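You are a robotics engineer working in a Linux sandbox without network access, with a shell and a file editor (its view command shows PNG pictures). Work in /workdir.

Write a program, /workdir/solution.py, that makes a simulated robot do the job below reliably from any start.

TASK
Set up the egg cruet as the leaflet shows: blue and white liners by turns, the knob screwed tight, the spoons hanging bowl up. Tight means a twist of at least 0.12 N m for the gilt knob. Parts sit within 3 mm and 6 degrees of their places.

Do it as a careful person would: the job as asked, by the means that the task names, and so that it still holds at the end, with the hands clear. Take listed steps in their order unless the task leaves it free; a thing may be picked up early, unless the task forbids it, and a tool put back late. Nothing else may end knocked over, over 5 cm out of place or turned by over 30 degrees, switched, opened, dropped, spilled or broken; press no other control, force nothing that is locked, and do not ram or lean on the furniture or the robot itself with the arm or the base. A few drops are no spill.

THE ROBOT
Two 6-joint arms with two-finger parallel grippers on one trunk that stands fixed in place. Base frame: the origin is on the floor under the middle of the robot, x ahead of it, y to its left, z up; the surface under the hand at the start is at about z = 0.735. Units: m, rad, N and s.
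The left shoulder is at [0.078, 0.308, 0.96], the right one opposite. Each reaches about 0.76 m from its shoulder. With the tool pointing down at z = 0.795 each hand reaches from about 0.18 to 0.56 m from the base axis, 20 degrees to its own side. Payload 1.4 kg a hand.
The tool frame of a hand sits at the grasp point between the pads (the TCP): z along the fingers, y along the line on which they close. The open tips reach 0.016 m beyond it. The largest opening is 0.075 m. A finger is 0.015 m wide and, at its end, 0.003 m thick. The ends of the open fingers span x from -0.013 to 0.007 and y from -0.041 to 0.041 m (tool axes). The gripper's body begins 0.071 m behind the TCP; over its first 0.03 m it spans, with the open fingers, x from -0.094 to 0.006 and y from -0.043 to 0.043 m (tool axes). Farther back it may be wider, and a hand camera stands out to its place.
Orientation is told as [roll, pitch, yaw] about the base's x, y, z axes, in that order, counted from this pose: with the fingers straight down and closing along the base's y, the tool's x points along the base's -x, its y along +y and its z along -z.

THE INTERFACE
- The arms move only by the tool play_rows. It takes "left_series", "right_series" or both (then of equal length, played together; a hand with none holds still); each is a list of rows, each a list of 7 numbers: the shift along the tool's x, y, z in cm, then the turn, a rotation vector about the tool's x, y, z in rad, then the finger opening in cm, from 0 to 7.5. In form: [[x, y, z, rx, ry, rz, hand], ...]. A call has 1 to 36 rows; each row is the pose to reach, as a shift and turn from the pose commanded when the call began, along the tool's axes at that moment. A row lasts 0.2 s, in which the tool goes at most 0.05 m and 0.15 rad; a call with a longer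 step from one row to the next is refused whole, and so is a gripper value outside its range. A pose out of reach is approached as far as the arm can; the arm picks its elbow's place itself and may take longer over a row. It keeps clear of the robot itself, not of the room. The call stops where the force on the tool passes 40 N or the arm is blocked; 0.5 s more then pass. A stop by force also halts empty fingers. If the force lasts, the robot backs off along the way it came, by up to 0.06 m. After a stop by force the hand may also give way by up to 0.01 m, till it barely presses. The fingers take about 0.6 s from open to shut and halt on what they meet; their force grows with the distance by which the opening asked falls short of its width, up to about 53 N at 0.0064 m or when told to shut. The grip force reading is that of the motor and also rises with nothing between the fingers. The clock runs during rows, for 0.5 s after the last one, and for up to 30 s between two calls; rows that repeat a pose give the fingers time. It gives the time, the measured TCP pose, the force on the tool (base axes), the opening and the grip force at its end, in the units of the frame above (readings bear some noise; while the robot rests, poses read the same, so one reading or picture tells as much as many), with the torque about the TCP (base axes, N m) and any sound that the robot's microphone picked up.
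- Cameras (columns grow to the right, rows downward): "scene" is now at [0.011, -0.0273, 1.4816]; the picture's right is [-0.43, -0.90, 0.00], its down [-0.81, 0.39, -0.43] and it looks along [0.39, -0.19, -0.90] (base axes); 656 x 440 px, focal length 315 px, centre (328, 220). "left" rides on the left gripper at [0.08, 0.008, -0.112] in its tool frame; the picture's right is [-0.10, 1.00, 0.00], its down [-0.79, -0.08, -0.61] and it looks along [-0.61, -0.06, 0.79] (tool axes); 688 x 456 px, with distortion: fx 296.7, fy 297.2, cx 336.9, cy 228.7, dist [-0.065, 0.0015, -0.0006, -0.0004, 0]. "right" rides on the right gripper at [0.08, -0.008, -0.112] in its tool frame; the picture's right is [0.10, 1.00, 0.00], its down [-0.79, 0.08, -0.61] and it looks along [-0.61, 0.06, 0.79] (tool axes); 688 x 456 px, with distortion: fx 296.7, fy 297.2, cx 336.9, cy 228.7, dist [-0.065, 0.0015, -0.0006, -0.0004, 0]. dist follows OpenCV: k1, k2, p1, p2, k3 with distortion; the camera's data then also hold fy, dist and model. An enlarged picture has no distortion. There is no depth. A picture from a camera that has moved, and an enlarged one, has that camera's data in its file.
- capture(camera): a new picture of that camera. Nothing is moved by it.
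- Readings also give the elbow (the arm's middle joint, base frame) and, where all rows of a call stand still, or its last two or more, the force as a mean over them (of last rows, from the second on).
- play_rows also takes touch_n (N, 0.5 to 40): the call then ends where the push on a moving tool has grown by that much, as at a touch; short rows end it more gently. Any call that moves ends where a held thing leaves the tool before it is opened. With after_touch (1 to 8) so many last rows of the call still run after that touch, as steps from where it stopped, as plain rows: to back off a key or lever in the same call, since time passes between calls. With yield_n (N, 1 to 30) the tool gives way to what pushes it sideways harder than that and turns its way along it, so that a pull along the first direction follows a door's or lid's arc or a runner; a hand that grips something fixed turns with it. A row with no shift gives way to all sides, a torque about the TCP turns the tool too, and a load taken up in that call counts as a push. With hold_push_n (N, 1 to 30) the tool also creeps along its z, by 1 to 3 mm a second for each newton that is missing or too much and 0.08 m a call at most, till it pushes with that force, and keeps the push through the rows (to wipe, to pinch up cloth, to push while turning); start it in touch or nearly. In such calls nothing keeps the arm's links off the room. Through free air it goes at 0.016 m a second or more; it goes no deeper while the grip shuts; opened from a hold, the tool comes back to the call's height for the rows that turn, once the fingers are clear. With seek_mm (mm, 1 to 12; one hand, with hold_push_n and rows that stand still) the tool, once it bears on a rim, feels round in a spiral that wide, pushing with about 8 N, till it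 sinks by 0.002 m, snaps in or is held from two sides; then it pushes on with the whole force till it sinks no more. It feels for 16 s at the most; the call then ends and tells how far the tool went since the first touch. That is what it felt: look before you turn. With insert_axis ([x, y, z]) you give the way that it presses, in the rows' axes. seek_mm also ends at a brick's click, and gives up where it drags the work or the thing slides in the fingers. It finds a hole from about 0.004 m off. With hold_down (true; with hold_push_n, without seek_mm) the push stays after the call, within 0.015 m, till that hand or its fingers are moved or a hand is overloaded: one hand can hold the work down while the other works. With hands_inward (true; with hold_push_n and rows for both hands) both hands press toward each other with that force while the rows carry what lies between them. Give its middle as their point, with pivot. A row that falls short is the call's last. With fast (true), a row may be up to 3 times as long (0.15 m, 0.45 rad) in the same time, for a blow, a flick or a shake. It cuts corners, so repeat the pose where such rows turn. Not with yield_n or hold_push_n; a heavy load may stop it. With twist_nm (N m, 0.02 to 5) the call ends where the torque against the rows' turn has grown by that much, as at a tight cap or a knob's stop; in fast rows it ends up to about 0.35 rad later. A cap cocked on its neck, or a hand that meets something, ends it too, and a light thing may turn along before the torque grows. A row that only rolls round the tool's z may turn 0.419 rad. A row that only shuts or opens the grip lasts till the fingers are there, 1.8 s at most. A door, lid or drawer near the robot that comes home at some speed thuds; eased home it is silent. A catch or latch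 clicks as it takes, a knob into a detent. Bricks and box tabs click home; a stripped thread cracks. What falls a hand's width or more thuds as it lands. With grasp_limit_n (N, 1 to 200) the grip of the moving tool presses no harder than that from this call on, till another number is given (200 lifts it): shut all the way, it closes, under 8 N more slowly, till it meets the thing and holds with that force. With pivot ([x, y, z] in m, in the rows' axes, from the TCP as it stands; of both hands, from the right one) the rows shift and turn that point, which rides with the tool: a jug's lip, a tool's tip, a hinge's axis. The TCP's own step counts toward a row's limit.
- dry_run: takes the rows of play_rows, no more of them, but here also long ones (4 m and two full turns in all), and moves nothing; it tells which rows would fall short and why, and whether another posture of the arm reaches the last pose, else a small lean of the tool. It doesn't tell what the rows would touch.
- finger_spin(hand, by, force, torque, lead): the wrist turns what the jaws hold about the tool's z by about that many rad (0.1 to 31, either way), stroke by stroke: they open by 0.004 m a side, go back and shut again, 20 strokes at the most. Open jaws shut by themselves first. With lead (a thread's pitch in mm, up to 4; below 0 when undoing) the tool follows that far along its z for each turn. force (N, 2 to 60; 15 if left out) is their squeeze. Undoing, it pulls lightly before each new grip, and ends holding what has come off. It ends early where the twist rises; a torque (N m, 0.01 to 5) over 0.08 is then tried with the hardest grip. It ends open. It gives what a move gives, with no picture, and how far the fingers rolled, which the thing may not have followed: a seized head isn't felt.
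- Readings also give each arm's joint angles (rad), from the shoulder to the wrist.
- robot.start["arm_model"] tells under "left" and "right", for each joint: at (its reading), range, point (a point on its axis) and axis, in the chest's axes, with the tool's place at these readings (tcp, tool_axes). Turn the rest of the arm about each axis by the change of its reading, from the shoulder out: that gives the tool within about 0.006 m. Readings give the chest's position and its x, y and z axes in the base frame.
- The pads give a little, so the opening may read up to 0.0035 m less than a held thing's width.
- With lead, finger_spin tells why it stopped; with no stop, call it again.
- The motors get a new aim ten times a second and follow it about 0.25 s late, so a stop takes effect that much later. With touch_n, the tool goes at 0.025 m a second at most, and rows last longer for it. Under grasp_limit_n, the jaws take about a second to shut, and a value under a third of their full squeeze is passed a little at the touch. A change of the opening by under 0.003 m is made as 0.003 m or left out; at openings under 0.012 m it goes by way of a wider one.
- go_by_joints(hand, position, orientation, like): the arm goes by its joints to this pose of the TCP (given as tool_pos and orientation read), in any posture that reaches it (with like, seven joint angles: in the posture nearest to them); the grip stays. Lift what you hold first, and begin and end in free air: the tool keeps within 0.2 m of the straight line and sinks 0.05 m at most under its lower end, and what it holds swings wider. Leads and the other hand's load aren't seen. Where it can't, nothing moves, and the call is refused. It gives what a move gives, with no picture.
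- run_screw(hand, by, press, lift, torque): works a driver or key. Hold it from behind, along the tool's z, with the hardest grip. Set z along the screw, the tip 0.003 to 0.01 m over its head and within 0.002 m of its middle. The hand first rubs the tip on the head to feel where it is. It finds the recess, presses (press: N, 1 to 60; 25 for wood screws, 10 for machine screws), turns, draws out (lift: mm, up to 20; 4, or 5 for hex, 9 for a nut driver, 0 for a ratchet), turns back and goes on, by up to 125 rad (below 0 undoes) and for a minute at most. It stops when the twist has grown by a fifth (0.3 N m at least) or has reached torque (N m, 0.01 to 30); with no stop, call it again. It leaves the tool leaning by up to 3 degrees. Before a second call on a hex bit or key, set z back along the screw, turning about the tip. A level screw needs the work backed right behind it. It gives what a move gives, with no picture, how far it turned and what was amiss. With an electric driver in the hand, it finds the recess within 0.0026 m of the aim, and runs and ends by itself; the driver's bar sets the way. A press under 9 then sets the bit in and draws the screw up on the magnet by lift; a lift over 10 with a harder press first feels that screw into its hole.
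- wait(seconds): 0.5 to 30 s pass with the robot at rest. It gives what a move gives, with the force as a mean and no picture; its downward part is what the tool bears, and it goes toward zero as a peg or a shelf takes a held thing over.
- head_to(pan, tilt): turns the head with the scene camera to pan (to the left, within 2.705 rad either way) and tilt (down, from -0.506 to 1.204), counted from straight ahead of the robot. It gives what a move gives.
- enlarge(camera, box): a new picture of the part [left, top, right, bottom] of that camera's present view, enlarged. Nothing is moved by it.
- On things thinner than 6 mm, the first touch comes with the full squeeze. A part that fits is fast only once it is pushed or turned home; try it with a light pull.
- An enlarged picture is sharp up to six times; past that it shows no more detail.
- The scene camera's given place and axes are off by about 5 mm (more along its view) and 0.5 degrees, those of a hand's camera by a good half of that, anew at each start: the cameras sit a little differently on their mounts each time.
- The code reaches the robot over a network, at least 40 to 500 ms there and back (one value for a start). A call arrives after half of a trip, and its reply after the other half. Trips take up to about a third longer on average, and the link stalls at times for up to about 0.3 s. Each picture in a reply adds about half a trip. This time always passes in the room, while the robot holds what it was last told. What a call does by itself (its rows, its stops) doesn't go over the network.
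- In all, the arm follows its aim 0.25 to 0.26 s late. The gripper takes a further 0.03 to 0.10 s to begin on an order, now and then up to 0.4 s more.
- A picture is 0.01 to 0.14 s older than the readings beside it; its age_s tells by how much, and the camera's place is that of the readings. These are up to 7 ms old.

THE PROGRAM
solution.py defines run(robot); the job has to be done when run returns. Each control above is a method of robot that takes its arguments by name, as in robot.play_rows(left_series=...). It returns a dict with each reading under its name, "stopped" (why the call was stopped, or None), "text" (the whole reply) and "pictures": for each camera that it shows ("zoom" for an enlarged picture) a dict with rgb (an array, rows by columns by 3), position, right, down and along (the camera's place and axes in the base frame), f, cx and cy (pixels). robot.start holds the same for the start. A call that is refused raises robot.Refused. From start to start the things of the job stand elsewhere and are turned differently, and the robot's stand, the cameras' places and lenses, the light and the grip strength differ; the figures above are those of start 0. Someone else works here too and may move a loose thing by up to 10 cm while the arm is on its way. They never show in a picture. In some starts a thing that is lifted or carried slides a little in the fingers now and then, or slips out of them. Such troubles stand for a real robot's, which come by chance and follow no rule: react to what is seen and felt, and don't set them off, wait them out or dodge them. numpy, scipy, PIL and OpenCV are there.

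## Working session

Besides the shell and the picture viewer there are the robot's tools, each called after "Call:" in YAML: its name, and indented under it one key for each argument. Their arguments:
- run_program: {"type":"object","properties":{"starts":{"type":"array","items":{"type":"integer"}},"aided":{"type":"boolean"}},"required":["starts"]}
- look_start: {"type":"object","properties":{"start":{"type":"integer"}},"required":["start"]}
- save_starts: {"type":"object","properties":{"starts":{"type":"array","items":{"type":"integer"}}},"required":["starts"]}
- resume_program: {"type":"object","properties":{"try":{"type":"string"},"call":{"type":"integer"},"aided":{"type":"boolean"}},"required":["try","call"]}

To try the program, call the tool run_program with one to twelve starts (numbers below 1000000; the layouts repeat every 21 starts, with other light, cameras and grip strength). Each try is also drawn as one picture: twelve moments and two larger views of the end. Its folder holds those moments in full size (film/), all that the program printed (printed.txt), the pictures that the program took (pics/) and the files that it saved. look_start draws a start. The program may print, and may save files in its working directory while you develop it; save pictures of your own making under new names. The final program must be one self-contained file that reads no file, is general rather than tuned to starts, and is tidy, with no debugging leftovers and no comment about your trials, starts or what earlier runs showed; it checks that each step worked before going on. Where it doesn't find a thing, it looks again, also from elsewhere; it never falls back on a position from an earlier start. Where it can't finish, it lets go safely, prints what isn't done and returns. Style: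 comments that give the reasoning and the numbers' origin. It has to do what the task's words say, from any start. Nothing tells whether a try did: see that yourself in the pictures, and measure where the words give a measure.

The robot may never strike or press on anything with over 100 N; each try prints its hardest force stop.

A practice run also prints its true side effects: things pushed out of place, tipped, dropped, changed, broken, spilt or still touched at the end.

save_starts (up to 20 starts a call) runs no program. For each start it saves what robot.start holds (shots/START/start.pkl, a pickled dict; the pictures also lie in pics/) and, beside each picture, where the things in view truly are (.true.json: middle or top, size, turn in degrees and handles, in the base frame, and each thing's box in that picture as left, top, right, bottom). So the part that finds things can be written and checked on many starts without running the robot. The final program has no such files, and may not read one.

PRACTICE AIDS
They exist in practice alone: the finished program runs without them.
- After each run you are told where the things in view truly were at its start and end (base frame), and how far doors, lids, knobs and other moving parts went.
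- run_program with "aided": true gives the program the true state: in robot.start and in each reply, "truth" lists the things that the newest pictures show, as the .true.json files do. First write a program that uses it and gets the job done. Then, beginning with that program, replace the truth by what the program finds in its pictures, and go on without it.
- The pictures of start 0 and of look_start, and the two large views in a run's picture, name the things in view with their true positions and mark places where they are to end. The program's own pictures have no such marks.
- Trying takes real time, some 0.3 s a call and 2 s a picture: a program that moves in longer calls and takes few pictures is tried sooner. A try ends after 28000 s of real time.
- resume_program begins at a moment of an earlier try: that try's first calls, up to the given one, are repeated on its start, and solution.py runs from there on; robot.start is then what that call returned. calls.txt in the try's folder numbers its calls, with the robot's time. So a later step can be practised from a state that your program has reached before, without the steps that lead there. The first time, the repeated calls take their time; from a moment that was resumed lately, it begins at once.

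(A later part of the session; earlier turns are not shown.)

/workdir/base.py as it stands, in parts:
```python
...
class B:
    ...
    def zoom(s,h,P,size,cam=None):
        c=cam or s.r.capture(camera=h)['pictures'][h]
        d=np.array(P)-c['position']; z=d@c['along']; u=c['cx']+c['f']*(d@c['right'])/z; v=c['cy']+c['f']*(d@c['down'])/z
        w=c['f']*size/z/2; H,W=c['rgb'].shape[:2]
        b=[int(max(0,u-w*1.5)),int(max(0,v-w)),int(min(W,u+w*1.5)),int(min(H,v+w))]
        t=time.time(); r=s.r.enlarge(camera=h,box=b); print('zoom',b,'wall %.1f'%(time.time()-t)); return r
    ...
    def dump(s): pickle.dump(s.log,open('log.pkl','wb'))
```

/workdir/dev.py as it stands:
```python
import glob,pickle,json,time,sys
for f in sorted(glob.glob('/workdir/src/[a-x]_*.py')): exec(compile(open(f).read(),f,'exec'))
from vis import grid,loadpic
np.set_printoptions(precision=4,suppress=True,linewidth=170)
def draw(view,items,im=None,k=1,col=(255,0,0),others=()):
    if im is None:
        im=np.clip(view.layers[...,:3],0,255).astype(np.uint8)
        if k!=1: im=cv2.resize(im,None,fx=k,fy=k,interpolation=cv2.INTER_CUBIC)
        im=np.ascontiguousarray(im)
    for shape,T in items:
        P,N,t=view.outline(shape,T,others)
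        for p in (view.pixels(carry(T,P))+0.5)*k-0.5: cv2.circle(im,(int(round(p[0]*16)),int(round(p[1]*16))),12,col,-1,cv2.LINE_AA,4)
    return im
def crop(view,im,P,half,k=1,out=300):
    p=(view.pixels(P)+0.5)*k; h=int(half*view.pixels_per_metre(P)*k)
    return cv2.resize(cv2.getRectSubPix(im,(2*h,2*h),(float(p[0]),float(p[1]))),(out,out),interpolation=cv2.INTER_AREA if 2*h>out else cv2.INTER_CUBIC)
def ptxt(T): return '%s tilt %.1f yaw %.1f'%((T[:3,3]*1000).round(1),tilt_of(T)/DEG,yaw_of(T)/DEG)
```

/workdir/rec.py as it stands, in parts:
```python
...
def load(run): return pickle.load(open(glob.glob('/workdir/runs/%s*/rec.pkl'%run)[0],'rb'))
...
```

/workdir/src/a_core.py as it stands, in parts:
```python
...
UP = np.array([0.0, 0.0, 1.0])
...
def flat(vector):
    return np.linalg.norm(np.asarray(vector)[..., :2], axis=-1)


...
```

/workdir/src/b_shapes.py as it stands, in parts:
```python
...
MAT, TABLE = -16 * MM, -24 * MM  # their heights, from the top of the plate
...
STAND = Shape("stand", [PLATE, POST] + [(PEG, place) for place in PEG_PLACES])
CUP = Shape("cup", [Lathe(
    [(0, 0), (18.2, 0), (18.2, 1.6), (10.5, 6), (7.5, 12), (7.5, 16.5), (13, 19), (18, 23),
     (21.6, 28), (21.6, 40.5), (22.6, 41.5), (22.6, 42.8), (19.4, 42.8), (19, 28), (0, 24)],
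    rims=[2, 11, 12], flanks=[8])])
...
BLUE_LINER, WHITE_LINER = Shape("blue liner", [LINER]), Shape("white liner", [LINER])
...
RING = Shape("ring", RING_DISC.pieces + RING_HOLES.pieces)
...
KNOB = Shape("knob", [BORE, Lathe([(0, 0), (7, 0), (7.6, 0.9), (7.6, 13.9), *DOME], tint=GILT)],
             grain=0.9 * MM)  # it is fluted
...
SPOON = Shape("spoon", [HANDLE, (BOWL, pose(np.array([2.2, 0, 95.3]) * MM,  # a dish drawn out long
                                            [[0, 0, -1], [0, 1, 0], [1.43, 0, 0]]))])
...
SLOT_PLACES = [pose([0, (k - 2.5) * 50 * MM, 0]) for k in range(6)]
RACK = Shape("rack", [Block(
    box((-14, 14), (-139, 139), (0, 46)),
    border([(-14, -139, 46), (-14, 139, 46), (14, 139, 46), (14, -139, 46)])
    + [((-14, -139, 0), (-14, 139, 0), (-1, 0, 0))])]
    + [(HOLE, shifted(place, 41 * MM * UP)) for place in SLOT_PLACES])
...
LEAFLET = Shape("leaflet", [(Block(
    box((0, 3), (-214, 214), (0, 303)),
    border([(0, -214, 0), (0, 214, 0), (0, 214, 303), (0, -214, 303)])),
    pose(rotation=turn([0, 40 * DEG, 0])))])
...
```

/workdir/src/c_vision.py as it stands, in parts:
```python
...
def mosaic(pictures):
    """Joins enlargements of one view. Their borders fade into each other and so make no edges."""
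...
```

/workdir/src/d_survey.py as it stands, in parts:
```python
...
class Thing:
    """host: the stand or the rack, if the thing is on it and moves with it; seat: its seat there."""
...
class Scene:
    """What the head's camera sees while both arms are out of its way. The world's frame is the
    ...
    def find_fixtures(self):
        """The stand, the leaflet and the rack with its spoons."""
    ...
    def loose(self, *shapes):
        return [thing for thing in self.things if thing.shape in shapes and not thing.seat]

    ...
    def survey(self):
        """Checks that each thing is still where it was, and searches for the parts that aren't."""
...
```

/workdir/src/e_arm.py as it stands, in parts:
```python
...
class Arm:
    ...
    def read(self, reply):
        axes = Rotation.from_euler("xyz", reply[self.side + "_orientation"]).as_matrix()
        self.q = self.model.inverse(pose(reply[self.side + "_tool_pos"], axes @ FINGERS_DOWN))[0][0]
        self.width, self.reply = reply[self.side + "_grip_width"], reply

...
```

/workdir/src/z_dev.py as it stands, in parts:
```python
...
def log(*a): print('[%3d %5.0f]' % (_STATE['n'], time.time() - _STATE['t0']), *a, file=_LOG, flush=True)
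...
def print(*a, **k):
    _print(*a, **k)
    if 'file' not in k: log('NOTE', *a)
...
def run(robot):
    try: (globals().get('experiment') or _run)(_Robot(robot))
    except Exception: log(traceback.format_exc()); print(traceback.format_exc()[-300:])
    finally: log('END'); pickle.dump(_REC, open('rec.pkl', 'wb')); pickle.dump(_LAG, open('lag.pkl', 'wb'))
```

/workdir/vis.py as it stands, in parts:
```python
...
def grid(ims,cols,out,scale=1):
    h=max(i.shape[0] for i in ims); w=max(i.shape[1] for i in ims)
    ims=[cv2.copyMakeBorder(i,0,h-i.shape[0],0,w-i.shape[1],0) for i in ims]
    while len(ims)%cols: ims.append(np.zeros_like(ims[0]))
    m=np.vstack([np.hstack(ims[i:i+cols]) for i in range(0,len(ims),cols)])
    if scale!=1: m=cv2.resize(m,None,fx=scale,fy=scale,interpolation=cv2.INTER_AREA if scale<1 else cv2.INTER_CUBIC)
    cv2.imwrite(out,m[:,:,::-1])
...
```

```bash
cd /workdir; python brief.py 025 | cut -c1-210; ls runs/025_start1/film runs/025_start1/pics | head -30
```

```text
== 025_start0

   29 SURVEY missing {} new cup[ 224.3 -366.4  741.7] t14.5 y180; knob[ 456.  -498.9  756. ] t88.5 y-9
67 cup r c0.30 p20 L0.3 L3.2 ok [-0.1 0.1 0.2] [-0.6 -0.5 74.8] firm 0.65 play 0.0
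88 cup r c0.09 p10 L-0.3 L1.8 ok [-0.1 -0.1 0.6] [ 0.6 0.3 -45.3] firm 0.59 play 0.0
110 cup r c0.08 p5 L0.8 L1.6 ok [-0.2 0.2 -0.3] [-0.1 -0.1 44.4] firm 0.66 play 0.0
132 cup r c0.08 p0 |Trying again: the cup is not where it was.
   142 SURVEY missing {} new cup[ 330.1 -490.2  742. ] t0.3 y0
142 cup r c0.08 p5 L-0.6 L3.1 ok [ 0.3 -0.3 2. ] [ -0.5 0.9 -45. ] firm 0.40 play 0.0
162 cup r c0.33 p10 L-1.1 L1.3 ok [ 0.3 -0.3 0.3] [ 0.2 -0.2 -0.1] firm 0.61 play 0.0
184 cup l c1.03 p35 L0.8 L1.5 ok [ 0.1 -0.3 -0.2] [ -0.3 -0.1 -90. ] firm 0.64 play 0.0
210 blue liner l c0.22 p20 L1.0 L0.8 ok [-0.3 -0.1 -0.3] [ 0.3 0.1 30.1] firm 0.86 play 0.0
232 blue liner r c0.09 p0 L0.6 L0.3 ok [-0.3 -0.2 -0.8] [ 0.1 0.5 -88.7] firm 0.83 play 0.0
252 white liner r c0.07 pnan L1.0 L1.3 ok [ 0.2 -0.1 0.9] [-0. 0. 75.] firm 0.78 play 0.0
272 blue liner r c0.11 p0 L0.5 L-0.3 ok [-0. -0.5 -0.5] [ 0.5 0.6 30.7] firm 0.80 play 0.0
292 white liner r c0.18 p10 L0.4 L0.2 ok [-0.4 0.3 -0.4] [ -0.3 -0. -29.9] firm 0.66 play 0.0
313 white liner r c0.24 p5 L0.7 L1.2 ok [-0.1 0.1 -0.3] [ -0.7 -0.3 -60.3] firm 0.78 play 0.0
339 ring r c0.07 p5 L-0.5 L0.9 ok [ 0.7 -0.1 -1. ] [ 0.7 0.4 60. ] firm 0.65 play -0.2
365 inspect l c0 p0 |knob [ 453.3 -498.2  756.4] t89.2 y-12
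376 knob r c2.76 p90 RELAY L-1.0 |put down L5.2
   393 SURVEY missing {} new knob[ 274.7 -369.1  757.1] t88.8 y-47
393 inspect l c0 p0 |knob [ 273.8 -368.8  755.1] t89.5 y-12
404 knob r c0.59 p55 L0.5 L1.4 ok [ 0.1 -0.1 -0.5] [ 0.2 0.1 45. ] firm 0.62 play -0.2 L-0.5 L-1.1 L0.2 L0.1 L-0.2 L0.0 L0.2 L-0.3 L0.4 L-0.9 L0.2 L-0.3 L0.6 L-0.2 L-0.8 !play_rows ['stopped in row 18 (right ha
546 spoon r c1.36 p20 t75 L-1.4 L9.0 |missed L1.6 L0.7 ok [ 0.4 1.4 -0.1] [-0.3 -0.3 2.8] firm 0.66 play -0.2
599 spoon l c1.16 p40 t-90 L-0.9 L11.3 |missed L-1.3 L2.3 ok [ 1.3 -1.5 -0. ] [ 0.6 -0.1 -15.2] firm 0.79 play 1.1
654 spoon l c1.47 p35 t-90 L-0.7 L-0.6 L2.2 ok [ 1.2 2.1 -0. ] [-1. -0.2 61.7] firm 0.71 play 1.8
693 spoon r c0.92 p30 t75 L-0.1 L0.5 L1.4 ok [ 0.5 -1.6 -0.4] [0.5 0.4 2.2] firm 0.54 play -1.9
732 spoon r c0.95 p5 t-90 L0.2 L1.3 L0.7 ok [-0.5 0.1 -0.2] [-1. -0.5 -1.2] firm 0.74 play 0.8
770 spoon r c1.54 p35 t75 L0.1 !dry_run ['left hand would fall short: row 11, 12, 13, 14, 15, 16, 17, 18, 19 (row 11: the arm would meet the other arm; short by 0.039 m and 0.07 !dry_run ['left hand would fall 
  END 807 calls 1457 s
== 025_start1
 |Trying again: the stand is nowhere to be seen. |Trying again: the stand is nowhere to be seen.
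   52 SURVEY missing {'cup': 1} new cup[ 284.5 -261.   734.5] t14.1 y180; knob[ 585.2 -328.6  745.3] t90.4 y-33; cup[393.2  49.9 773.3] t93.1 y-68

   57 SURVEY missing {} new cup[ 166.3 -102.3  755.7] t85.5 y1
91 cup r c3.11 p100 RELAY |Trying again: the cup is not where it was.
   101 SURVEY missing {} new cup[ 167.4 -147.5  755.4] t88.2 y0
101 cup l c0.14 p15 L0.0 L1.7 ok [0.7 0.1 1.2] [ 0.2 -0.9 29.8] firm 0.67 play 0.0
121 cup r c0.07 p0 L0.1 L2.2 ok [0.1 0.1 0. ] [ 0.4 -0.4 74.9] firm 0.64 play 0.0
142 cup l c0.38 p35 L1.1 L1.1 ok [-0.6 -0. -0.2] [ -0. -0.5 -89.9] firm 0.71 play 0.0
164 cup r c0.19 p15 L0.0 L1.4 ok [0.2 0. 0.1] [ 0.4 -0.1 150.1] firm 0.68 play 0.0 |Trying again: no hand can bring the cup to its place. |Trying again: no hand can bring the cup to its place. |Trying again: no
  END 212 calls 334 s
== 025_start2

   33 SURVEY missing {} new knob[ 628.  -407.2  750.7] t85.5 y-66; cup[649.1 -84.3 761.1] t93.7 y-90
71 cup r c0.07 p0 L-0.3 L2.3 ok [0.1 0. 0.3] [ 1. 1. -15.3] firm 0.66 play 0.0
92 cup r c0.14 p20 L-2.4 L1.2 ok [ 0.2 0.9 -0. ] [ 0.1 0.1 -44.7] firm 0.69 play 0.0
115 cup r c0.04 p5 L0.3 L2.5 ok [ 1. -0.2 0.3] [-0.2 -0.4 1. ] firm 0.78 play 0.0
135 cup r c0.08 p0 L0.3 L3.4 ok [0. 0. 1.] [ -0.3 -0.7 -44.8] firm 0.68 play 0.0
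156 cup r c0.18 p0 L1.3 L0.9 ok [-0.3 0.5 -0.6] [ 0.2 0.9 29. ] firm 0.66 play 0.0
178 cup r c4.73 p135 RELAY |Trying again: the cup is not where it was.
   189 SURVEY missing {} new cup[659.  -84.4 759.6] t93.7 y-90
 |Trying again: no hand can bring the cup to its place. |Trying again: no hand can bring the cup to its place. |Trying again: no hand can bring the cup to its place. |Trying again: no hand can bring the cup to 
  END 213 calls 327 s
== 025_start5

   33 SURVEY missing {} new knob[ 563.7 -461.   744.5] t91.8 y112
71 cup r c0.08 p0 L0.3 L2.9 ok [ 0.6 -0.3 0.6] [ -0.2 0.2 -45. ] firm 0.69 play 0.0
91 cup r c0.37 p30 |Trying again: the cup is not where it was.
   101 SURVEY missing {} new cup[ 686.9 -475.7  726.4] t0.4 y0
101 cup r c0.20 p25 L1.5 L2.5 ok [ 0.8 -0.2 1.2] [ 1.1 -0.6 -45.5] firm 0.72 play 0.0
124 cup r c0.13 p0 L-0.2 L2.0 ok [-0.1 -0.2 0.2] [ -0.2 0.4 -45. ] firm 0.71 play 0.0
144 cup r c0.63 p45 L1.8 L1.0 ok [0.1 0.2 0. ] [ 0.2 -0.2 75.1] firm 0.74 play 0.0
165 cup l c0.20 p25 L0.5 L1.2 ok [ 0.1 -0.8 0.3] [ -0.3 -0. -15.5] firm 0.67 play 0.0
186 cup l c0.34 p30 L-0.4 L1.6 ok [ 0. -0. -0.2] [ -0.3 -0.2 -89.9] firm 0.62 play 0.0
211 blue liner r c0.10 p0 L0.2 L2.2 ok [-0.1 -0.3 -0. ] [ 0.1 0.3 30.1] firm 0.90 play 0.0
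231 white liner r c0.17 p20 L0.1 L1.3 ok [ 0.5 -0.1 0. ] [-0.2 0.5 15.2] firm 0.84 play 0.0
252 white liner r c0.11 p15 L-0.0 L0.9 ok [ 0.3 -0.4 -0.1] [ 0. 0.4 44.9] firm 0.78 play 0.0
272 white liner r c0.12 p0 L-0.0 L1.7 ok [ 0. -0.5 0.2] [-0.5 -0.3 74.8] firm 0.90 play 0.0
292 blue liner l c0.24 p25 L-0.1 L0.2 ok [ 0.5 0.3 -1.1] [ -0.1 0. -33.2] firm 0.87 play 0.0
312 blue liner r c0.39 p30 L-0.6 L1.1 ok [-0.3 0.4 -0.2] [-0.1 -0.2 0. ] firm 0.83 play 0.0
336 ring r c0.15 p20 L-1.8 L2.6 ok [-0.9 0.7 -1.1] [-0.5 -0.3 -0. ] firm 0.49 play -0.1
362 inspect l c0 p0 |knob [ 556.5 -461.5  746.8] t90.2 y81
373 knob r c2.86 p90 RELAY L0.9 |put down L5.7
   391 SURVEY missing {} new knob[ 346.8 -300.7  745.4] t89.0 y-83
391 inspect l c0 p0 |Trying again: the knob is not where it was.
   405 SURVEY missing {} new knob[ 346.9 -300.8  745.2] t89.0 y-84
405 inspect l c0 p0 |knob [ 348.9 -303.   734.8] t60.5 y-94
416 knob r c0.28 p30 L0.0 |Trying again: the knob has turned in the fingers. L3.4 ok [-0.2 0.1 0.2] [-0.3 -0.2 15. ] firm 0.85 play -0.1 L1.3 L-1.2 L-0.2 L-2.0 L0.2 L-0.9 L-0.6 L-0.7 !play_rows ['stopped in row
604 spoon r c2.03 p30 t75 L-1.0 L-0.4 L2.0 ok [-0.2 -1.5 0.1] [ -0.7 0.4 -179.8] firm 0.66 play 0.1
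642 spoon l c1.61 p45 t-75 L0.4 L0.6 L1.8 ok [ 0.5 -1.5 0.2] [-0.4 -0.3 1.8] firm 0.69 play 0.2
681 spoon l c1.38 p40 t-75 L1.6 L1.4 L0.6 ok [-0.3 -1.7 0.2] [-0.3 -0.1 0.2] firm 0.76 play 0.1
719 spoon l c1.64 p35 t-60 L-0.0 L0.9 L0.6 ok [2.1 0.5 0.1] [-0.4 0.1 92.2] firm 0.68 play -0.2
757 spoon r c2.49 p40 t60 L2.5 L0.4 L2.0 ok [ 1.9 -0.1 0.1] [ 0. 0.1 -124.6] firm 0.66 play 2.7
797 spoon r c1.82 p30 t60 L0.8 L0.6 L1.9 ok [-0.2 -0.4 -0.4] [-0.5 -0.2 2.8] firm 0.75 play -0.6 |The cruet is set up.
  END 835 calls 1477 s
runs/025_start1/film:
00_0s.png
01_16s.png
02_25s.png
03_42s.png
04_63s.png
05_86s.png
06_116s.png
07_169s.png
08_205s.png
09_264s.png
10_315s.png
11_377s.png

runs/025_start1/pics:
000_left.json
000_left.png
000_right.json
000_right.png
000_scene.json
000_scene.png
006_scene.json
006_scene.png
007_zoom.json
007_zoom.png
009_scene.json
009_scene.png
010_zoom.json
010_zoom.png
012_scene.json
```

View /workdir/runs/025_start1/film.png

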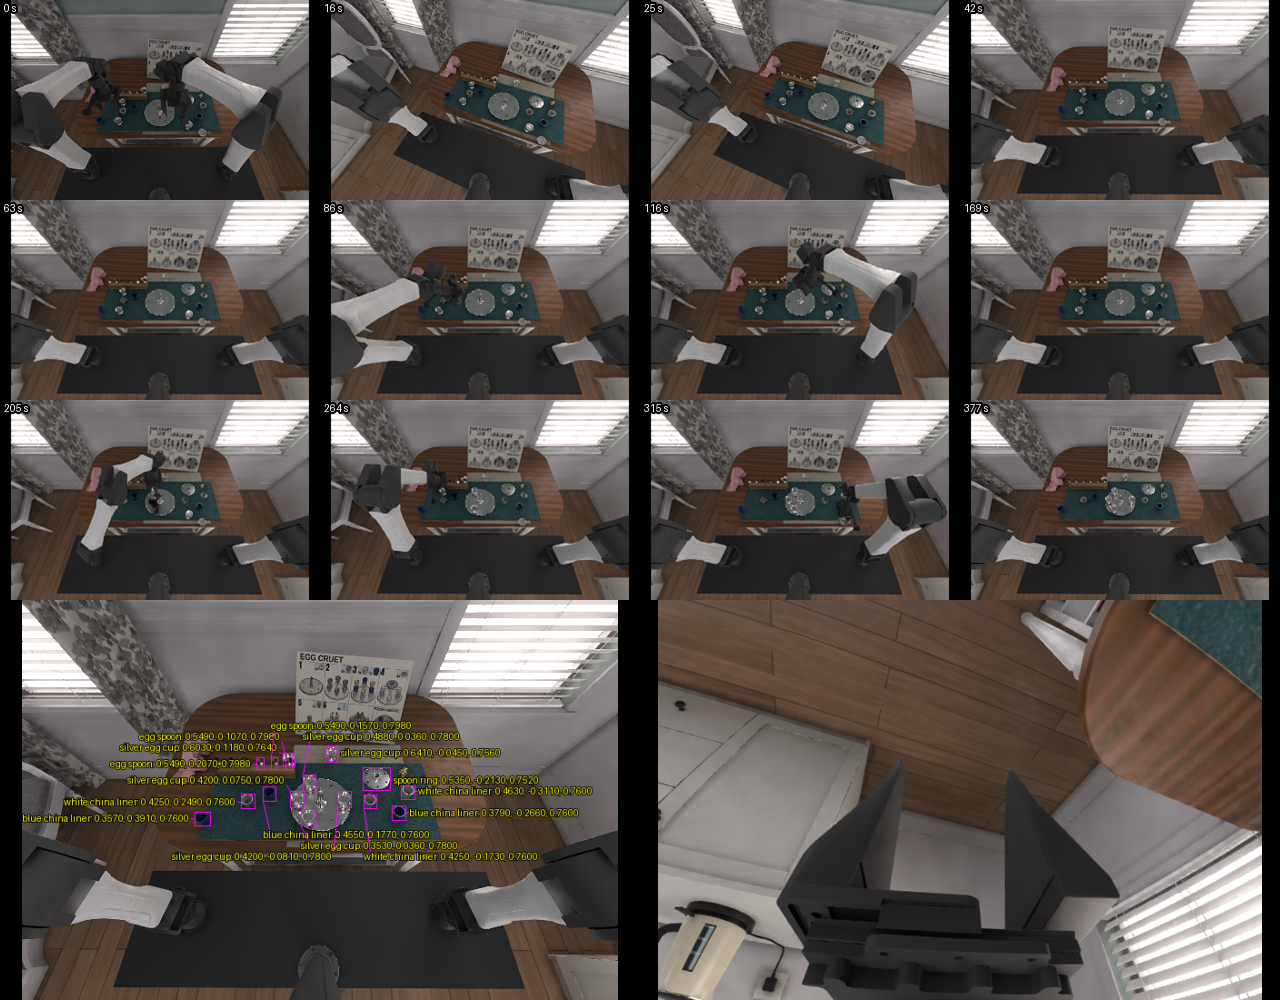

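```bash
cd /workdir; cat vis.py | head -30; ls runs/025_start2/pics | grep zoom.png | head -14 | tr '\n' ' '; cat > t24.py <<'E'
from dev import *
def pics(run,a,b):
    out=[]
    for f in sorted(glob.glob('/workdir/runs/%s/pics/*zoom.json'%run)):
        n=int(f.split('/')[-1].split('_')[0])
        if a<=n<=b:
            d=json.load(open(f)); d['rgb']=cv2.imread(f[:-4]+'png')[...,::-1].copy(); d['n']=n; out.append(d)
    return out
if __name__=='__main__':
    P=pics(sys.argv[1],int(sys.argv[2]),int(sys.argv[3])); print([(p['n'],round(p['f'])) for p in P])
    m=mosaic(P[:3]); cv2.imwrite('pics/r.png',np.uint8(m['rgb'])[...,::-1]); print(m['rgb'].shape)
E
python t24.py 025_start2 11 34
```

```text
import numpy as np, cv2, pickle, json
from scipy.spatial.transform import Rotation as Rot
from scipy.optimize import least_squares
from scipy.ndimage import map_coordinates
np.set_printoptions(precision=4,suppress=True,linewidth=170)
R0=np.diag([-1.,1.,-1.])
def rv(v): return Rot.from_rotvec(v).as_matrix()
def lg(R): return Rot.from_matrix(R).as_rotvec()
def rpy2R(o): return Rot.from_euler('xyz',o).as_matrix()@R0
def loadpic(f):
    d=json.load(open(f[:-4]+'.json')); d={k:(np.array(v) if isinstance(v,list) else v) for k,v in d.items()}; d['rgb']=cv2.imread(f)[:,:,::-1].copy(); return d
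def grid(ims,cols,out,scale=1):
    h=max(i.shape[0] for i in ims); w=max(i.shape[1] for i in ims)
    ims=[cv2.copyMakeBorder(i,0,h-i.shape[0],0,w-i.shape[1],0) for i in ims]
    while len(ims)%cols: ims.append(np.zeros_like(ims[0]))
    m=np.vstack([np.hstack(ims[i:i+cols]) for i in range(0,len(ims),cols)])
    if scale!=1: m=cv2.resize(m,None,fx=scale,fy=scale,interpolation=cv2.INTER_AREA if scale<1 else cv2.INTER_CUBIC)
    cv2.imwrite(out,m[:,:,::-1])
class View:
    def __init__(s,pic):
        s.rgb=pic['rgb']; im=cv2.GaussianBlur(pic['rgb'].astype(np.float32),(0,0),0.8)
        s.f,s.c=pic['f'],np.array([pic['cx'],pic['cy']])
        M=np.c_[pic['right'],pic['down'],pic['along']]; u,_,vt=np.linalg.svd(M); s.R=u@vt; s.t=np.array(pic['position'])
        lum=im.mean(2); s.ch={'lum':np.log(lum+20),'gold':(im[...,0]+im[...,1]-2*im[...,2])/(im.sum(2)+45)}
        s.h,s.w=lum.shape
    def px(s,X): return s.c-0.5+s.f*X[...,:2]/X[...,2:]
    def look(s,ch,P): return map_coordinates(s.ch[ch],[P[...,1],P[...,0]],order=1,mode='nearest')
    def edges(s,ch,P,N,rng,sign):
        d=np.arange(-rng-1,rng+1.01,0.5)
        v=s.look(ch,P[:,None]+d[None,:,None]*N[:,None]); g=v[:,2:]-v[:,:-2]; d=d[1:-1]
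007_zoom.png 008_zoom.png 009_zoom.png 010_zoom.png 011_zoom.png 012_zoom.png 013_zoom.png 015_zoom.png 016_zoom.png 017_zoom.png 018_zoom.png 019_zoom.png 020_zoom.png 022_zoom.png [(11, 721), (12, 721), (13, 720), (15, 1576), (16, 1595), (17, 1595), (18, 1580), (19, 1595), (20, 1595), (22, 1580), (23, 1580), (24, 1595), (25, 1576), (26, 1576), (27, 1595), (28, 1595), (30, 1576), (31, 1580), (32, 1576), (34, 1576)]
(441, 1237, 3)
```

View /workdir/pics/r.png

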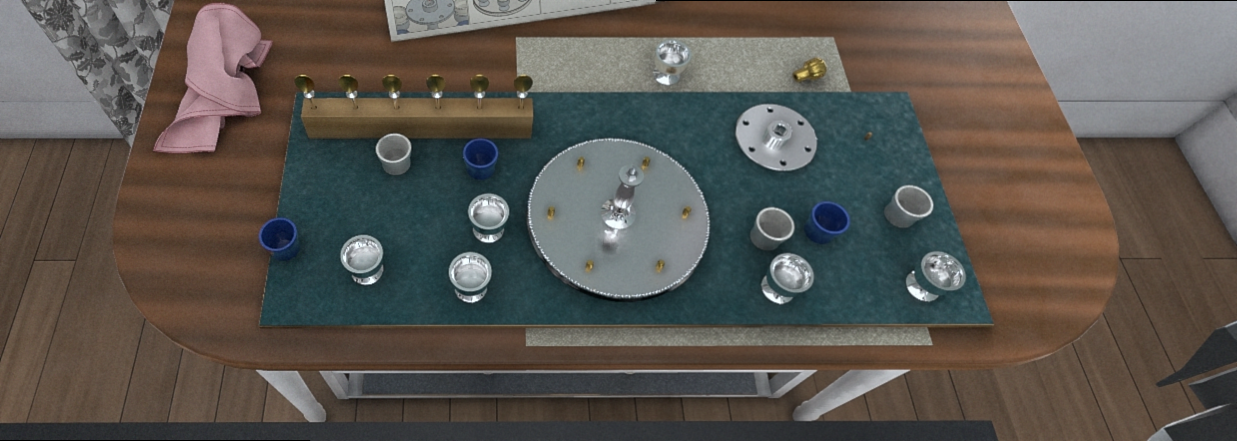

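```bash
cd /workdir; ls t*.py | tr '\n' ' '; sed -n 1,50p t7.py | cut -c1-220; python - <<'E'
import pickle,numpy as np
R=pickle.load(open('runs/025_start2/rec.pkl','rb'))
for i,r in enumerate(R[:45]):
    if not r['hand']: print(i,r['n'],r['name'],len(r['guesses']),(r['pose'][:3,3]*1000).round(),'%.2f'%r['score'],'tilt %.0f'%np.degrees(np.arccos(r['pose'][2,2])))
E
```

```text
t1.py t10.py t11.py t12.py t13.py t14.py t15.py t16.py t17.py t18.py t19.py t2.py t20.py t21.py t22.py t23.py t24.py t3.py t4.py t5.py t6.py t7.py t8.py t9.py tab.py exec(open('t5.py').read().split("m=fit([(views[i],[])")[0])
tip=np.array([-19.78,-36.24,6.94])*MM; col=np.array([-17.72,-37.1,80.23])*MM
fingers=hand_shape(4).at(tool)[len(PALM):]
def model(R=6.25,rims=(9,),flanks=(3,4,5,6),contours=(8,),L=72,bowl=True,rs=2.15):
    H=Lathe([(0,0),(1.2,0.9),(2.4,3.6),(2.4,7.6),(rs,12),(rs,22),(rs,55),(rs,L),(R,L),(R,L+2),(2.4,L+5.3),(2.4,L+8.6),(0,L+8.6)],rims=list(rims),flanks=list(flanks),contours=list(contours))
    return Shape('spoon',[H]+SPOON.pieces[1:]*bowl)
axes=tool[:3,:3]; lever=T[:3,3]-carry(tool,PAD)
spread=doubt([4*MM,1*MM,4*MM],[0.03,0.1,0.05],axes,lever)
for name,sh in (('base',model()),('nobowl',model(bowl=False)),('neck',model(rims=(9,10),bowl=False)),('neck+flank',model(rims=(9,10),flanks=(3,4,5,6,10),bowl=False)),('tip',model(flanks=(0,1,2,3,4,5,6),contours=(1,2,8),b
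    for ids in ((3,4),(5,)):
        m=fit([(views[i],fingers) for i in ids],sh,T,1.5*MM,T,spread); m=fit([(views[i],fingers) for i in ids],sh,m.pose,0.6*MM,T,spread)
        print(name,ids,'%.2f'%m.score,'tip',((m.pose[:3,3]-tip)*1000).round(1),'col',((carry(m.pose,[0,0,0.074])-col)*1000).round(1),end='   ')
    print()
sh=model(rims=(9,10),flanks=(3,4,5,6,10),bowl=False); m=fit([(views[i],fingers) for i in (3,4)],sh,T,1.5*MM,T,spread); m=fit([(views[i],fingers) for i in (3,4)],sh,m.pose,0.6*MM,T,spread)
v=views[4]; im=np.ascontiguousarray(cv2.resize(v.picture['rgb'],None,fx=4,fy=4,interpolation=cv2.INTER_CUBIC))
P,N,t=v.outline(sh,m.pose,fingers,spacing=0.5*MM)
for p in (v.pixels(carry(m.pose,P))+0.5)*4-0.5: cv2.circle(im,(int(p[0]*16),int(p[1]*16)),32,(255,0,0),-1,cv2.LINE_AA,4)
cv2.imwrite('pics/r.png',crop(v,im,carry(m.pose,[0,0,0.075]),0.009,4,760)[...,::-1])
0 4 stand 10 [ 415. -152.  767.] 0.76 tilt 0
1 5 stand 15 [ 421. -154.  756.] 0.92 tilt 0
2 5 leaflet 17 [740. -81. 736.] 0.94 tilt 7
3 12 stand 7 [ 421. -154.  756.] 0.92 tilt 0
4 13 cup 5 [ 394. -324.  734.] 0.44 tilt 3
5 14 cup 5 [335.  15. 740.] 0.80 tilt 0
6 15 cup 5 [408.  -4. 741.] 0.85 tilt 0
7 16 cup 5 [356. 133. 740.] 0.84 tilt 0
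8 17 cup 5 [ 422. -487.  735.] 0.54 tilt 5
9 18 cup 5 [494.  96. 742.] 0.48 tilt 14
10 19 cup 5 [ 334. -327.  741.] 0.79 tilt 0
11 20 cup 5 [ 338. -490.  739.] 0.76 tilt 0
12 21 blue liner 5 [385. 230. 736.] 0.88 tilt 0
13 22 blue liner 5 [ 408. -391.  737.] 0.88 tilt 0
14 23 blue liner 5 [494.   5. 736.] 0.91 tilt 0
15 24 blue liner 5 [512.   3. 740.] 0.31 tilt 15
16 24 white liner 5 [ 399. -326.  738.] 0.94 tilt 0
17 24 white liner 5 [499. 108. 739.] 0.93 tilt 0
18 24 white liner 5 [ 429. -491.  737.] 0.94 tilt 0
19 24 white liner 5 [372. 138. 738.] 0.59 tilt 20
20 24 white liner 5 [409.  -4. 737.] 0.58 tilt 1
21 24 white liner 5 [349.  16. 738.] 0.60 tilt 16
22 25 ring 6 [ 537. -364.  740.] 0.78 tilt 1
23 25 ring 20 [ 537. -364.  741.] 0.78 tilt 1
24 26 ring 6 [ 385. -356.  736.] 0.26 tilt 2
25 26 ring 20 [ 388. -353.  733.] 0.24 tilt 3
26 27 ring 6 [190. 198. 737.] 0.26 tilt 1
27 27 ring 20 [189. 196. 739.] 0.26 tilt 4
28 28 ring 6 [437. -31. 736.] 0.31 tilt 2
29 28 ring 20 [437. -31. 732.] 0.31 tilt 4
30 29 knob 25 [ 628. -407.  751.] 0.67 tilt 85
31 30 knob 25 [ 671. -435.  748.] 0.39 tilt 91
32 31 knob 25 [ 629. -425.  736.] 0.36 tilt 0
33 32 cup 17 [649. -84. 761.] 0.80 tilt 94
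34 33 cup 17 [599. 246. 758.] 0.53 tilt 87
35 37 stand 7 [ 421. -154.  756.] 0.93 tilt 0
40 50 stand 7 [ 421. -154.  756.] 0.92 tilt 0
41 54 stand 7 [ 421. -154.  756.] 0.92 tilt 0
```

```bash
cd /workdir; ls runs | sed 's/_start.*//' | uniq -c | tr '\n' ';'; echo; ls runs/008_start5 runs/008_start5/pics | tr '\n' ' '; grep -l "008_" *.py; sed -n 1,40p t2.py | cut -c1-240
```

```text
      1 002;      1 003;      1 004;      1 005;      1 006;      1 007;     12 008;      4 009;      1 010;      1 011;      1 012;      1 013;      1 014;      2 015;      2 016;      1 017;      1 018;      4 019;      2 020;      2 021;      4 022;      4 023;      4 024;      4 025;
runs/008_start5: calls.txt film film.png log.pkl pics printed.txt solution.py  runs/008_start5/pics: 000_left.json 000_left.png 000_right.json 000_right.png 000_scene.json 000_scene.png 004_scene.json 004_scene.png 005_zoom.json 005_zoom.png 006_zoom.json 006_zoom.png 007_zoom.json 007_zoom.png 008_zoom.json 008_zoom.png fake.py
feas.py
from dims import *
import rec
def lever(cov,r):
    J=np.eye(6); J[:3,3:]=np.cross(np.eye(3),r).T; return J@cov@J.T
def spoon(x):
    h=Lathe([(0,0),(x[0],x[1]),(x[2],x[3]),(x[2],x[4]),(x[5],x[6]),(x[5],x[7]),(x[8],x[7]),(x[8],x[9]),(2.3,x[9]+3.2),(2.3,81),(0,81)],rims=[7],flanks=[0,1,2,3,4,6],contours=[1,2,6])
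    b=Lathe([(0,0)]+[(11*r,x[10]*(r*r)) for r in (0.35,0.65,0.85,1)]+[(11,x[10]+0.6),(0,x[10]+0.6)],tint=GILT)
    return Shape('s',[h,(b,pose([x[11]*MM,0,x[12]*MM],np.array([[0,0,-1],[0,1,0],[x[13],0,0]])))])
if __name__=='__main__':
    R=rec.load('017_start4')
    for k in (41,46,48,52,58,64):
        v,sh,ot=rec.unpack(R[k]); T=R[k]['pose']; ring=shifted(T,0.084*UP)
        a=fit([(v,ot+RING.at(ring))],STAND,T,0.004,T,doubt(0.004,0.1)); b=locate(v,RING,ring@spun(np.arange(-10,11,2)*DEG),(0.003,)*3,doubt(0.002,[0.01,0.01,0.1]),ot)
        print(k,'stand',ptxt(a.pose),'%.2f'%a.score,'ring on it',ptxt(inv(a.pose)@b.pose),'%.2f'%b.score)
    x=[1.2,1,2.6,4,7,2.0,12,73,6,75,3.8,2.2,95.2,1.43]; sh=spoon(x); o=[]; ims=[]
    for k,yaw in ((50,0),(51,0),(53,0),(55,0),(56,0),(57,45),(59,45),(61,45),(63,15),(65,15),(67,15)):
        v,_,ot=rec.unpack(R[k]); T=R[k]['pose']@spun([yaw*DEG])[0]; piv=pose([0,0,0.095])
        gs=[T@piv@pose(rotation=turn([a*DEG*(yaw>0),a*DEG*(yaw==0),0]))@inv(piv) for a in (np.arange(-8,9,1) if k not in (50,56) else [0])]
        m=locate(v,sh,gs,(0.006,)*3,doubt(0.006,0.06),ot,tries=6); print(k,'%.2f'%m.score,difference(m.pose,T)[:3]*1000)
        o.append(dict(views=[(v,ot)],T=m.pose,exp=m.pose,spread=doubt(0.006,0.06)))
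    x=refine(o,spoon,x,[.5,.5,.5,1,2,.5,2,1,0.02,0.02,1,1,1,0.1]); sh=spoon(x)
    for q in o[:2]+o[5:6]+o[8:10]:
        v=q['views'][0][0]; im=draw(v,[(sh,q['T'])],k=3,others=q['views'][0][1]); ims+=[crop(v,im,carry(q['T'],[0,0,z]),h,3,270) for z,h in ((0.006,0.011),(0.088,0.022))]
    grid(ims[0::2]+ims[1::2],5,'pics/r.png')
```

```bash
cd /workdir; ls -d runs/008* | tr '\n' ' '; python - <<'E'
from t24 import *
P=pics('008_start5',0,99); print([(p['n'],round(p['f']),p['rgb'].shape) for p in P]); L=pickle.load(open('runs/008_start5/log.pkl','rb')); print(len(L),[k for k in L[0]][:30]); print(L[0]['truth'][0])
ims=[]
for r in sorted(glob.glob('runs/008*')):
    m=mosaic(pics(r[5:],0,99)); im=np.uint8(m['rgb']); ims.append(cv2.resize(im,(600,int(600*im.shape[0]/im.shape[1])),interpolation=cv2.INTER_AREA)); cv2.putText(ims[-1],r[14:],(5,20),0,0.7,(255,255,0),2)
print(im.shape); grid(ims,3,'pics/r.png')
E
```

```text
runs/008_start0 runs/008_start1 runs/008_start11 runs/008_start12 runs/008_start14 runs/008_start16 runs/008_start17 runs/008_start19 runs/008_start2 runs/008_start3 runs/008_start5 runs/008_start7 [(5, 426, (440, 656, 3)), (6, 752, (440, 656, 3)), (7, 752, (440, 656, 3)), (8, 756, (440, 656, 3))]
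5 ['pic', 'truth']
{'name': 'silver egg cup', 'centre': [0.306, 0.206, 0.764], 'size': [0.045, 0.045, 0.043], 'yaw': 75.0, 'tilt': 0, 'foot_top_z': [0.743, 0.786]}
(440, 686, 3)
```

View /workdir/pics/r.png

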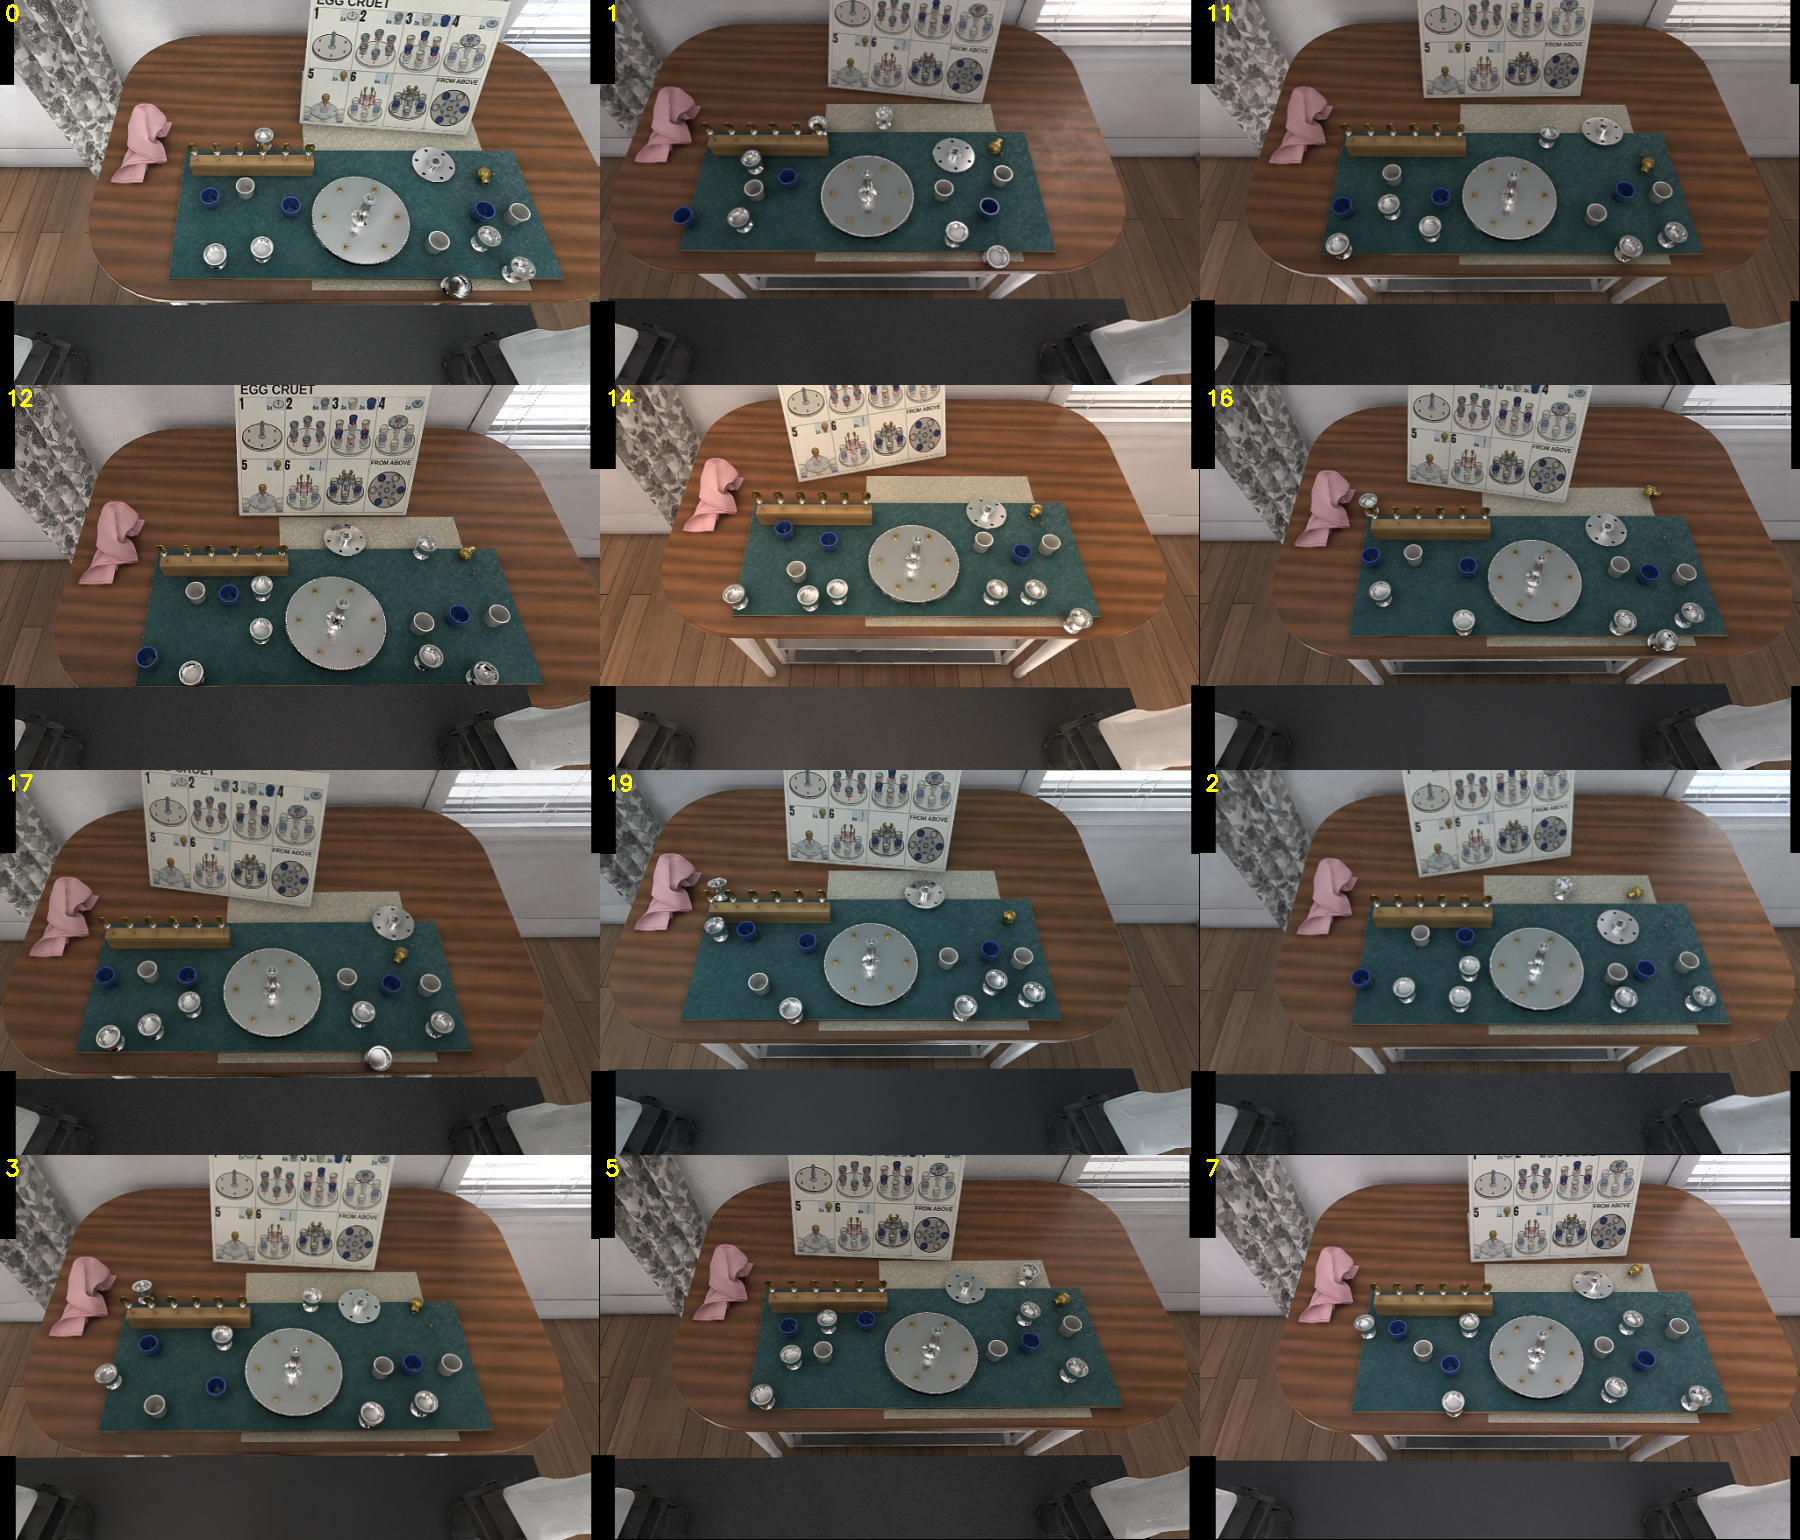

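```bash
cd /workdir; cat > emu.py <<'E'
"""Head camera emulated from a run's pictures (all from one head pose); checks the first survey against the truth."""
from dev import *
import re
def runpics(run,a=0,b=999):
    out=[]
    for f in sorted(glob.glob('/workdir/runs/%s/pics/*.json'%run)):
        n,kind=f.split('/')[-1][:-5].split('_',1)
        if a<=int(n)<=b and kind in('zoom','scene'):
            d=json.load(open(f)); d['rgb']=cv2.imread(f[:-4]+'png')[...,::-1].copy(); d['n']=int(n); d['kind']=kind; out.append(d)
    return out
class Emu:
    def __init__(s,run,last=60):
        P=runpics(run,1,last); s.lens=[p for p in P if p['kind']=='scene'][-1]
        s.tiles=sorted([p for p in P if p['kind']=='zoom' and np.allclose(p['position'],s.lens['position'],atol=2e-3) and np.allclose(p['along'],s.lens['along'],atol=5e-3)],key=lambda p:p['f']); s.count=0
    def head_to(s,**k): pass
    def capture(s,**k): return dict(pictures=dict(scene=s.lens))
    def enlarge(s,camera,box):
        s.count+=1; l,t,r,b=box; L=s.lens; k=656/(r-l); out=dict(L,f=L['f']*k,cx=(L['cx']-l)*k,cy=(L['cy']-t)*k); im=None
        for p in [L]+s.tiles:
            q=out['f']/p['f']; src=p['rgb'] if q>0.8 else cv2.GaussianBlur(p['rgb'],(0,0),0.4/q)
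            M=np.array([[q,0,out['cx']-0.5-q*(p['cx']-0.5)],[0,q,out['cy']-0.5-q*(p['cy']-0.5)]])
            w=cv2.warpAffine(src,M,(656,440),flags=cv2.INTER_CUBIC,borderMode=cv2.BORDER_REPLICATE); m=cv2.warpAffine(np.ones(src.shape[:2],np.float32),M,(656,440))>0.99
            im=w if im is None else np.where(m[...,None],w,im)
        return dict(pictures=dict(zoom=dict(out,rgb=im)))
NAMES={'silver egg cup':CUP,'blue china liner':BLUE_LINER,'white china liner':WHITE_LINER,'spoon ring':RING}
def truth(S):
    S=int(S)%21; tr=[]
    try: tr=list(pickle.load(open(f'/workdir/runs/008_start{S}/log.pkl','rb'))[0]['truth'])
    except Exception: pass
    for f in glob.glob(f'/workdir/shots/{S}/pics/*.true.json'):
        tr+=[t for t in json.load(open(f))['things'] if not any(np.allclose(t['centre'],u['centre'],atol=0.005) for u in tr)]
    return [(NAMES[t['name']],np.array(t['centre'])) for t in tr if t['name'] in NAMES]
def fixtures(run):
    import os
    e=Emu(run,int(open('/workdir/runs/%s/last'%run).read()) if os.path.exists('/workdir/runs/%s/last'%run) else 34); sc=Scene(e); f='/tmp/fx_%s.pkl'%run
    if os.path.exists(f):
        sc.correction,st,rk,lf=pickle.load(open(f,'rb')); sc.lens=e.lens; sc.stand,sc.rack=Thing(STAND,st),Thing(RACK,rk); sc.middle=st[:3,3]+MAT*UP
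        sc.things+=[sc.stand,sc.rack]+[Thing(LEAFLET,T) for T in lf]+[Thing(SPOON,rk@p,sc.rack) for p in SLOT_PLACES]
    else:
        sc.find_fixtures(); pickle.dump((sc.correction,sc.stand.pose,sc.rack.pose,[t.pose for t in sc.things if t.shape is LEAFLET]),open(f,'wb'))
    return sc
def check(run):
    t0=time.time()
    try: sc=fixtures(run)
    except Trouble as t: return '%s %s'%(run,t)
    sc.survey(); tr=truth(run.split('start')[1]); txt=''
    for sh,c in tr:
        if not any(t.shape is sh and flat(t.middle-c)<0.015 for t in sc.things): txt+=' MISS %s %s;'%(sh.name,c)
    for t in sc.loose(*NAMES.values()):
        if not any(t.shape is sh and flat(t.middle-c)<0.015 for sh,c in tr): txt+=' FALSE %s %s;'%(t.shape.name,ptxt(t.pose))
    return '%s %.0fs %d pics knob %s%s'%(run,time.time()-t0,sc.robot.count,[(t.middle*1000).round() for t in sc.loose(KNOB)],txt)
if __name__=='__main__':
    from multiprocessing import Pool
    cv2.setNumThreads(1)
    runs=[d.split('/')[-1] for a in sys.argv[1:] for d in sorted(glob.glob('/workdir/runs/%s*'%a))]
    for l in Pool(2).imap(check,runs): print(l,flush=True)
E
echo 57 > runs/025_start1/last; OMP_NUM_THREADS=1 OPENBLAS_NUM_THREADS=1 python emu.py 008 025
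```

```text
008_start0 16s 25 pics knob [array([ 480., -503.,  752.])]
008_start1 19s 27 pics knob [array([ 562., -314.,  750.])] MISS cup [0.603 0.118 0.764]; MISS blue liner [0.357 0.391 0.76 ]; FALSE blue liner [372.2 396.8 731.3] tilt 0.4 yaw -0.0; FALSE cup [168.  -52.8 755.9] tilt 88.4 yaw -1.0;
008_start11 15s 25 pics knob [array([ 503., -423.,  754.])]
008_start12 15s 24 pics knob [array([ 494., -467.,  758.])]
008_start14 15s 28 pics knob [array([ 622., -422.,  749.])]
008_start16 14s 25 pics knob [array([ 691., -480.,  747.])]
008_start17 15s 26 pics knob [array([ 447., -301.,  759.])]
008_start19 14s 25 pics knob [array([ 548., -337.,  768.])]
008_start2 16s 27 pics knob [array([ 641., -431.,  749.])] MISS cup [ 0.644 -0.242  0.756]; FALSE cup [657.7 -84.3 760. ] tilt 93.7 yaw -89.8;
008_start3 14s 27 pics knob [array([ 542., -353.,  764.])]
008_start5 14s 27 pics knob [array([ 573., -481.,  745.])]
008_start7 14s 25 pics knob [array([ 669., -437.,  747.])]
025_start0 20s 24 pics knob [array([ 478., -501.,  756.])]
025_start1 27s 28 pics knob [array([ 569., -315.,  744.])] MISS cup [0.603 0.118 0.764];
025_start2 21s 25 pics knob [array([ 637., -427.,  752.])] MISS cup [ 0.644 -0.242  0.756]; FALSE cup [649.6 -84.4 760.1] tilt 93.8 yaw -89.8;
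025_start5 21s 25 pics knob [array([ 573., -482.,  743.])]
```

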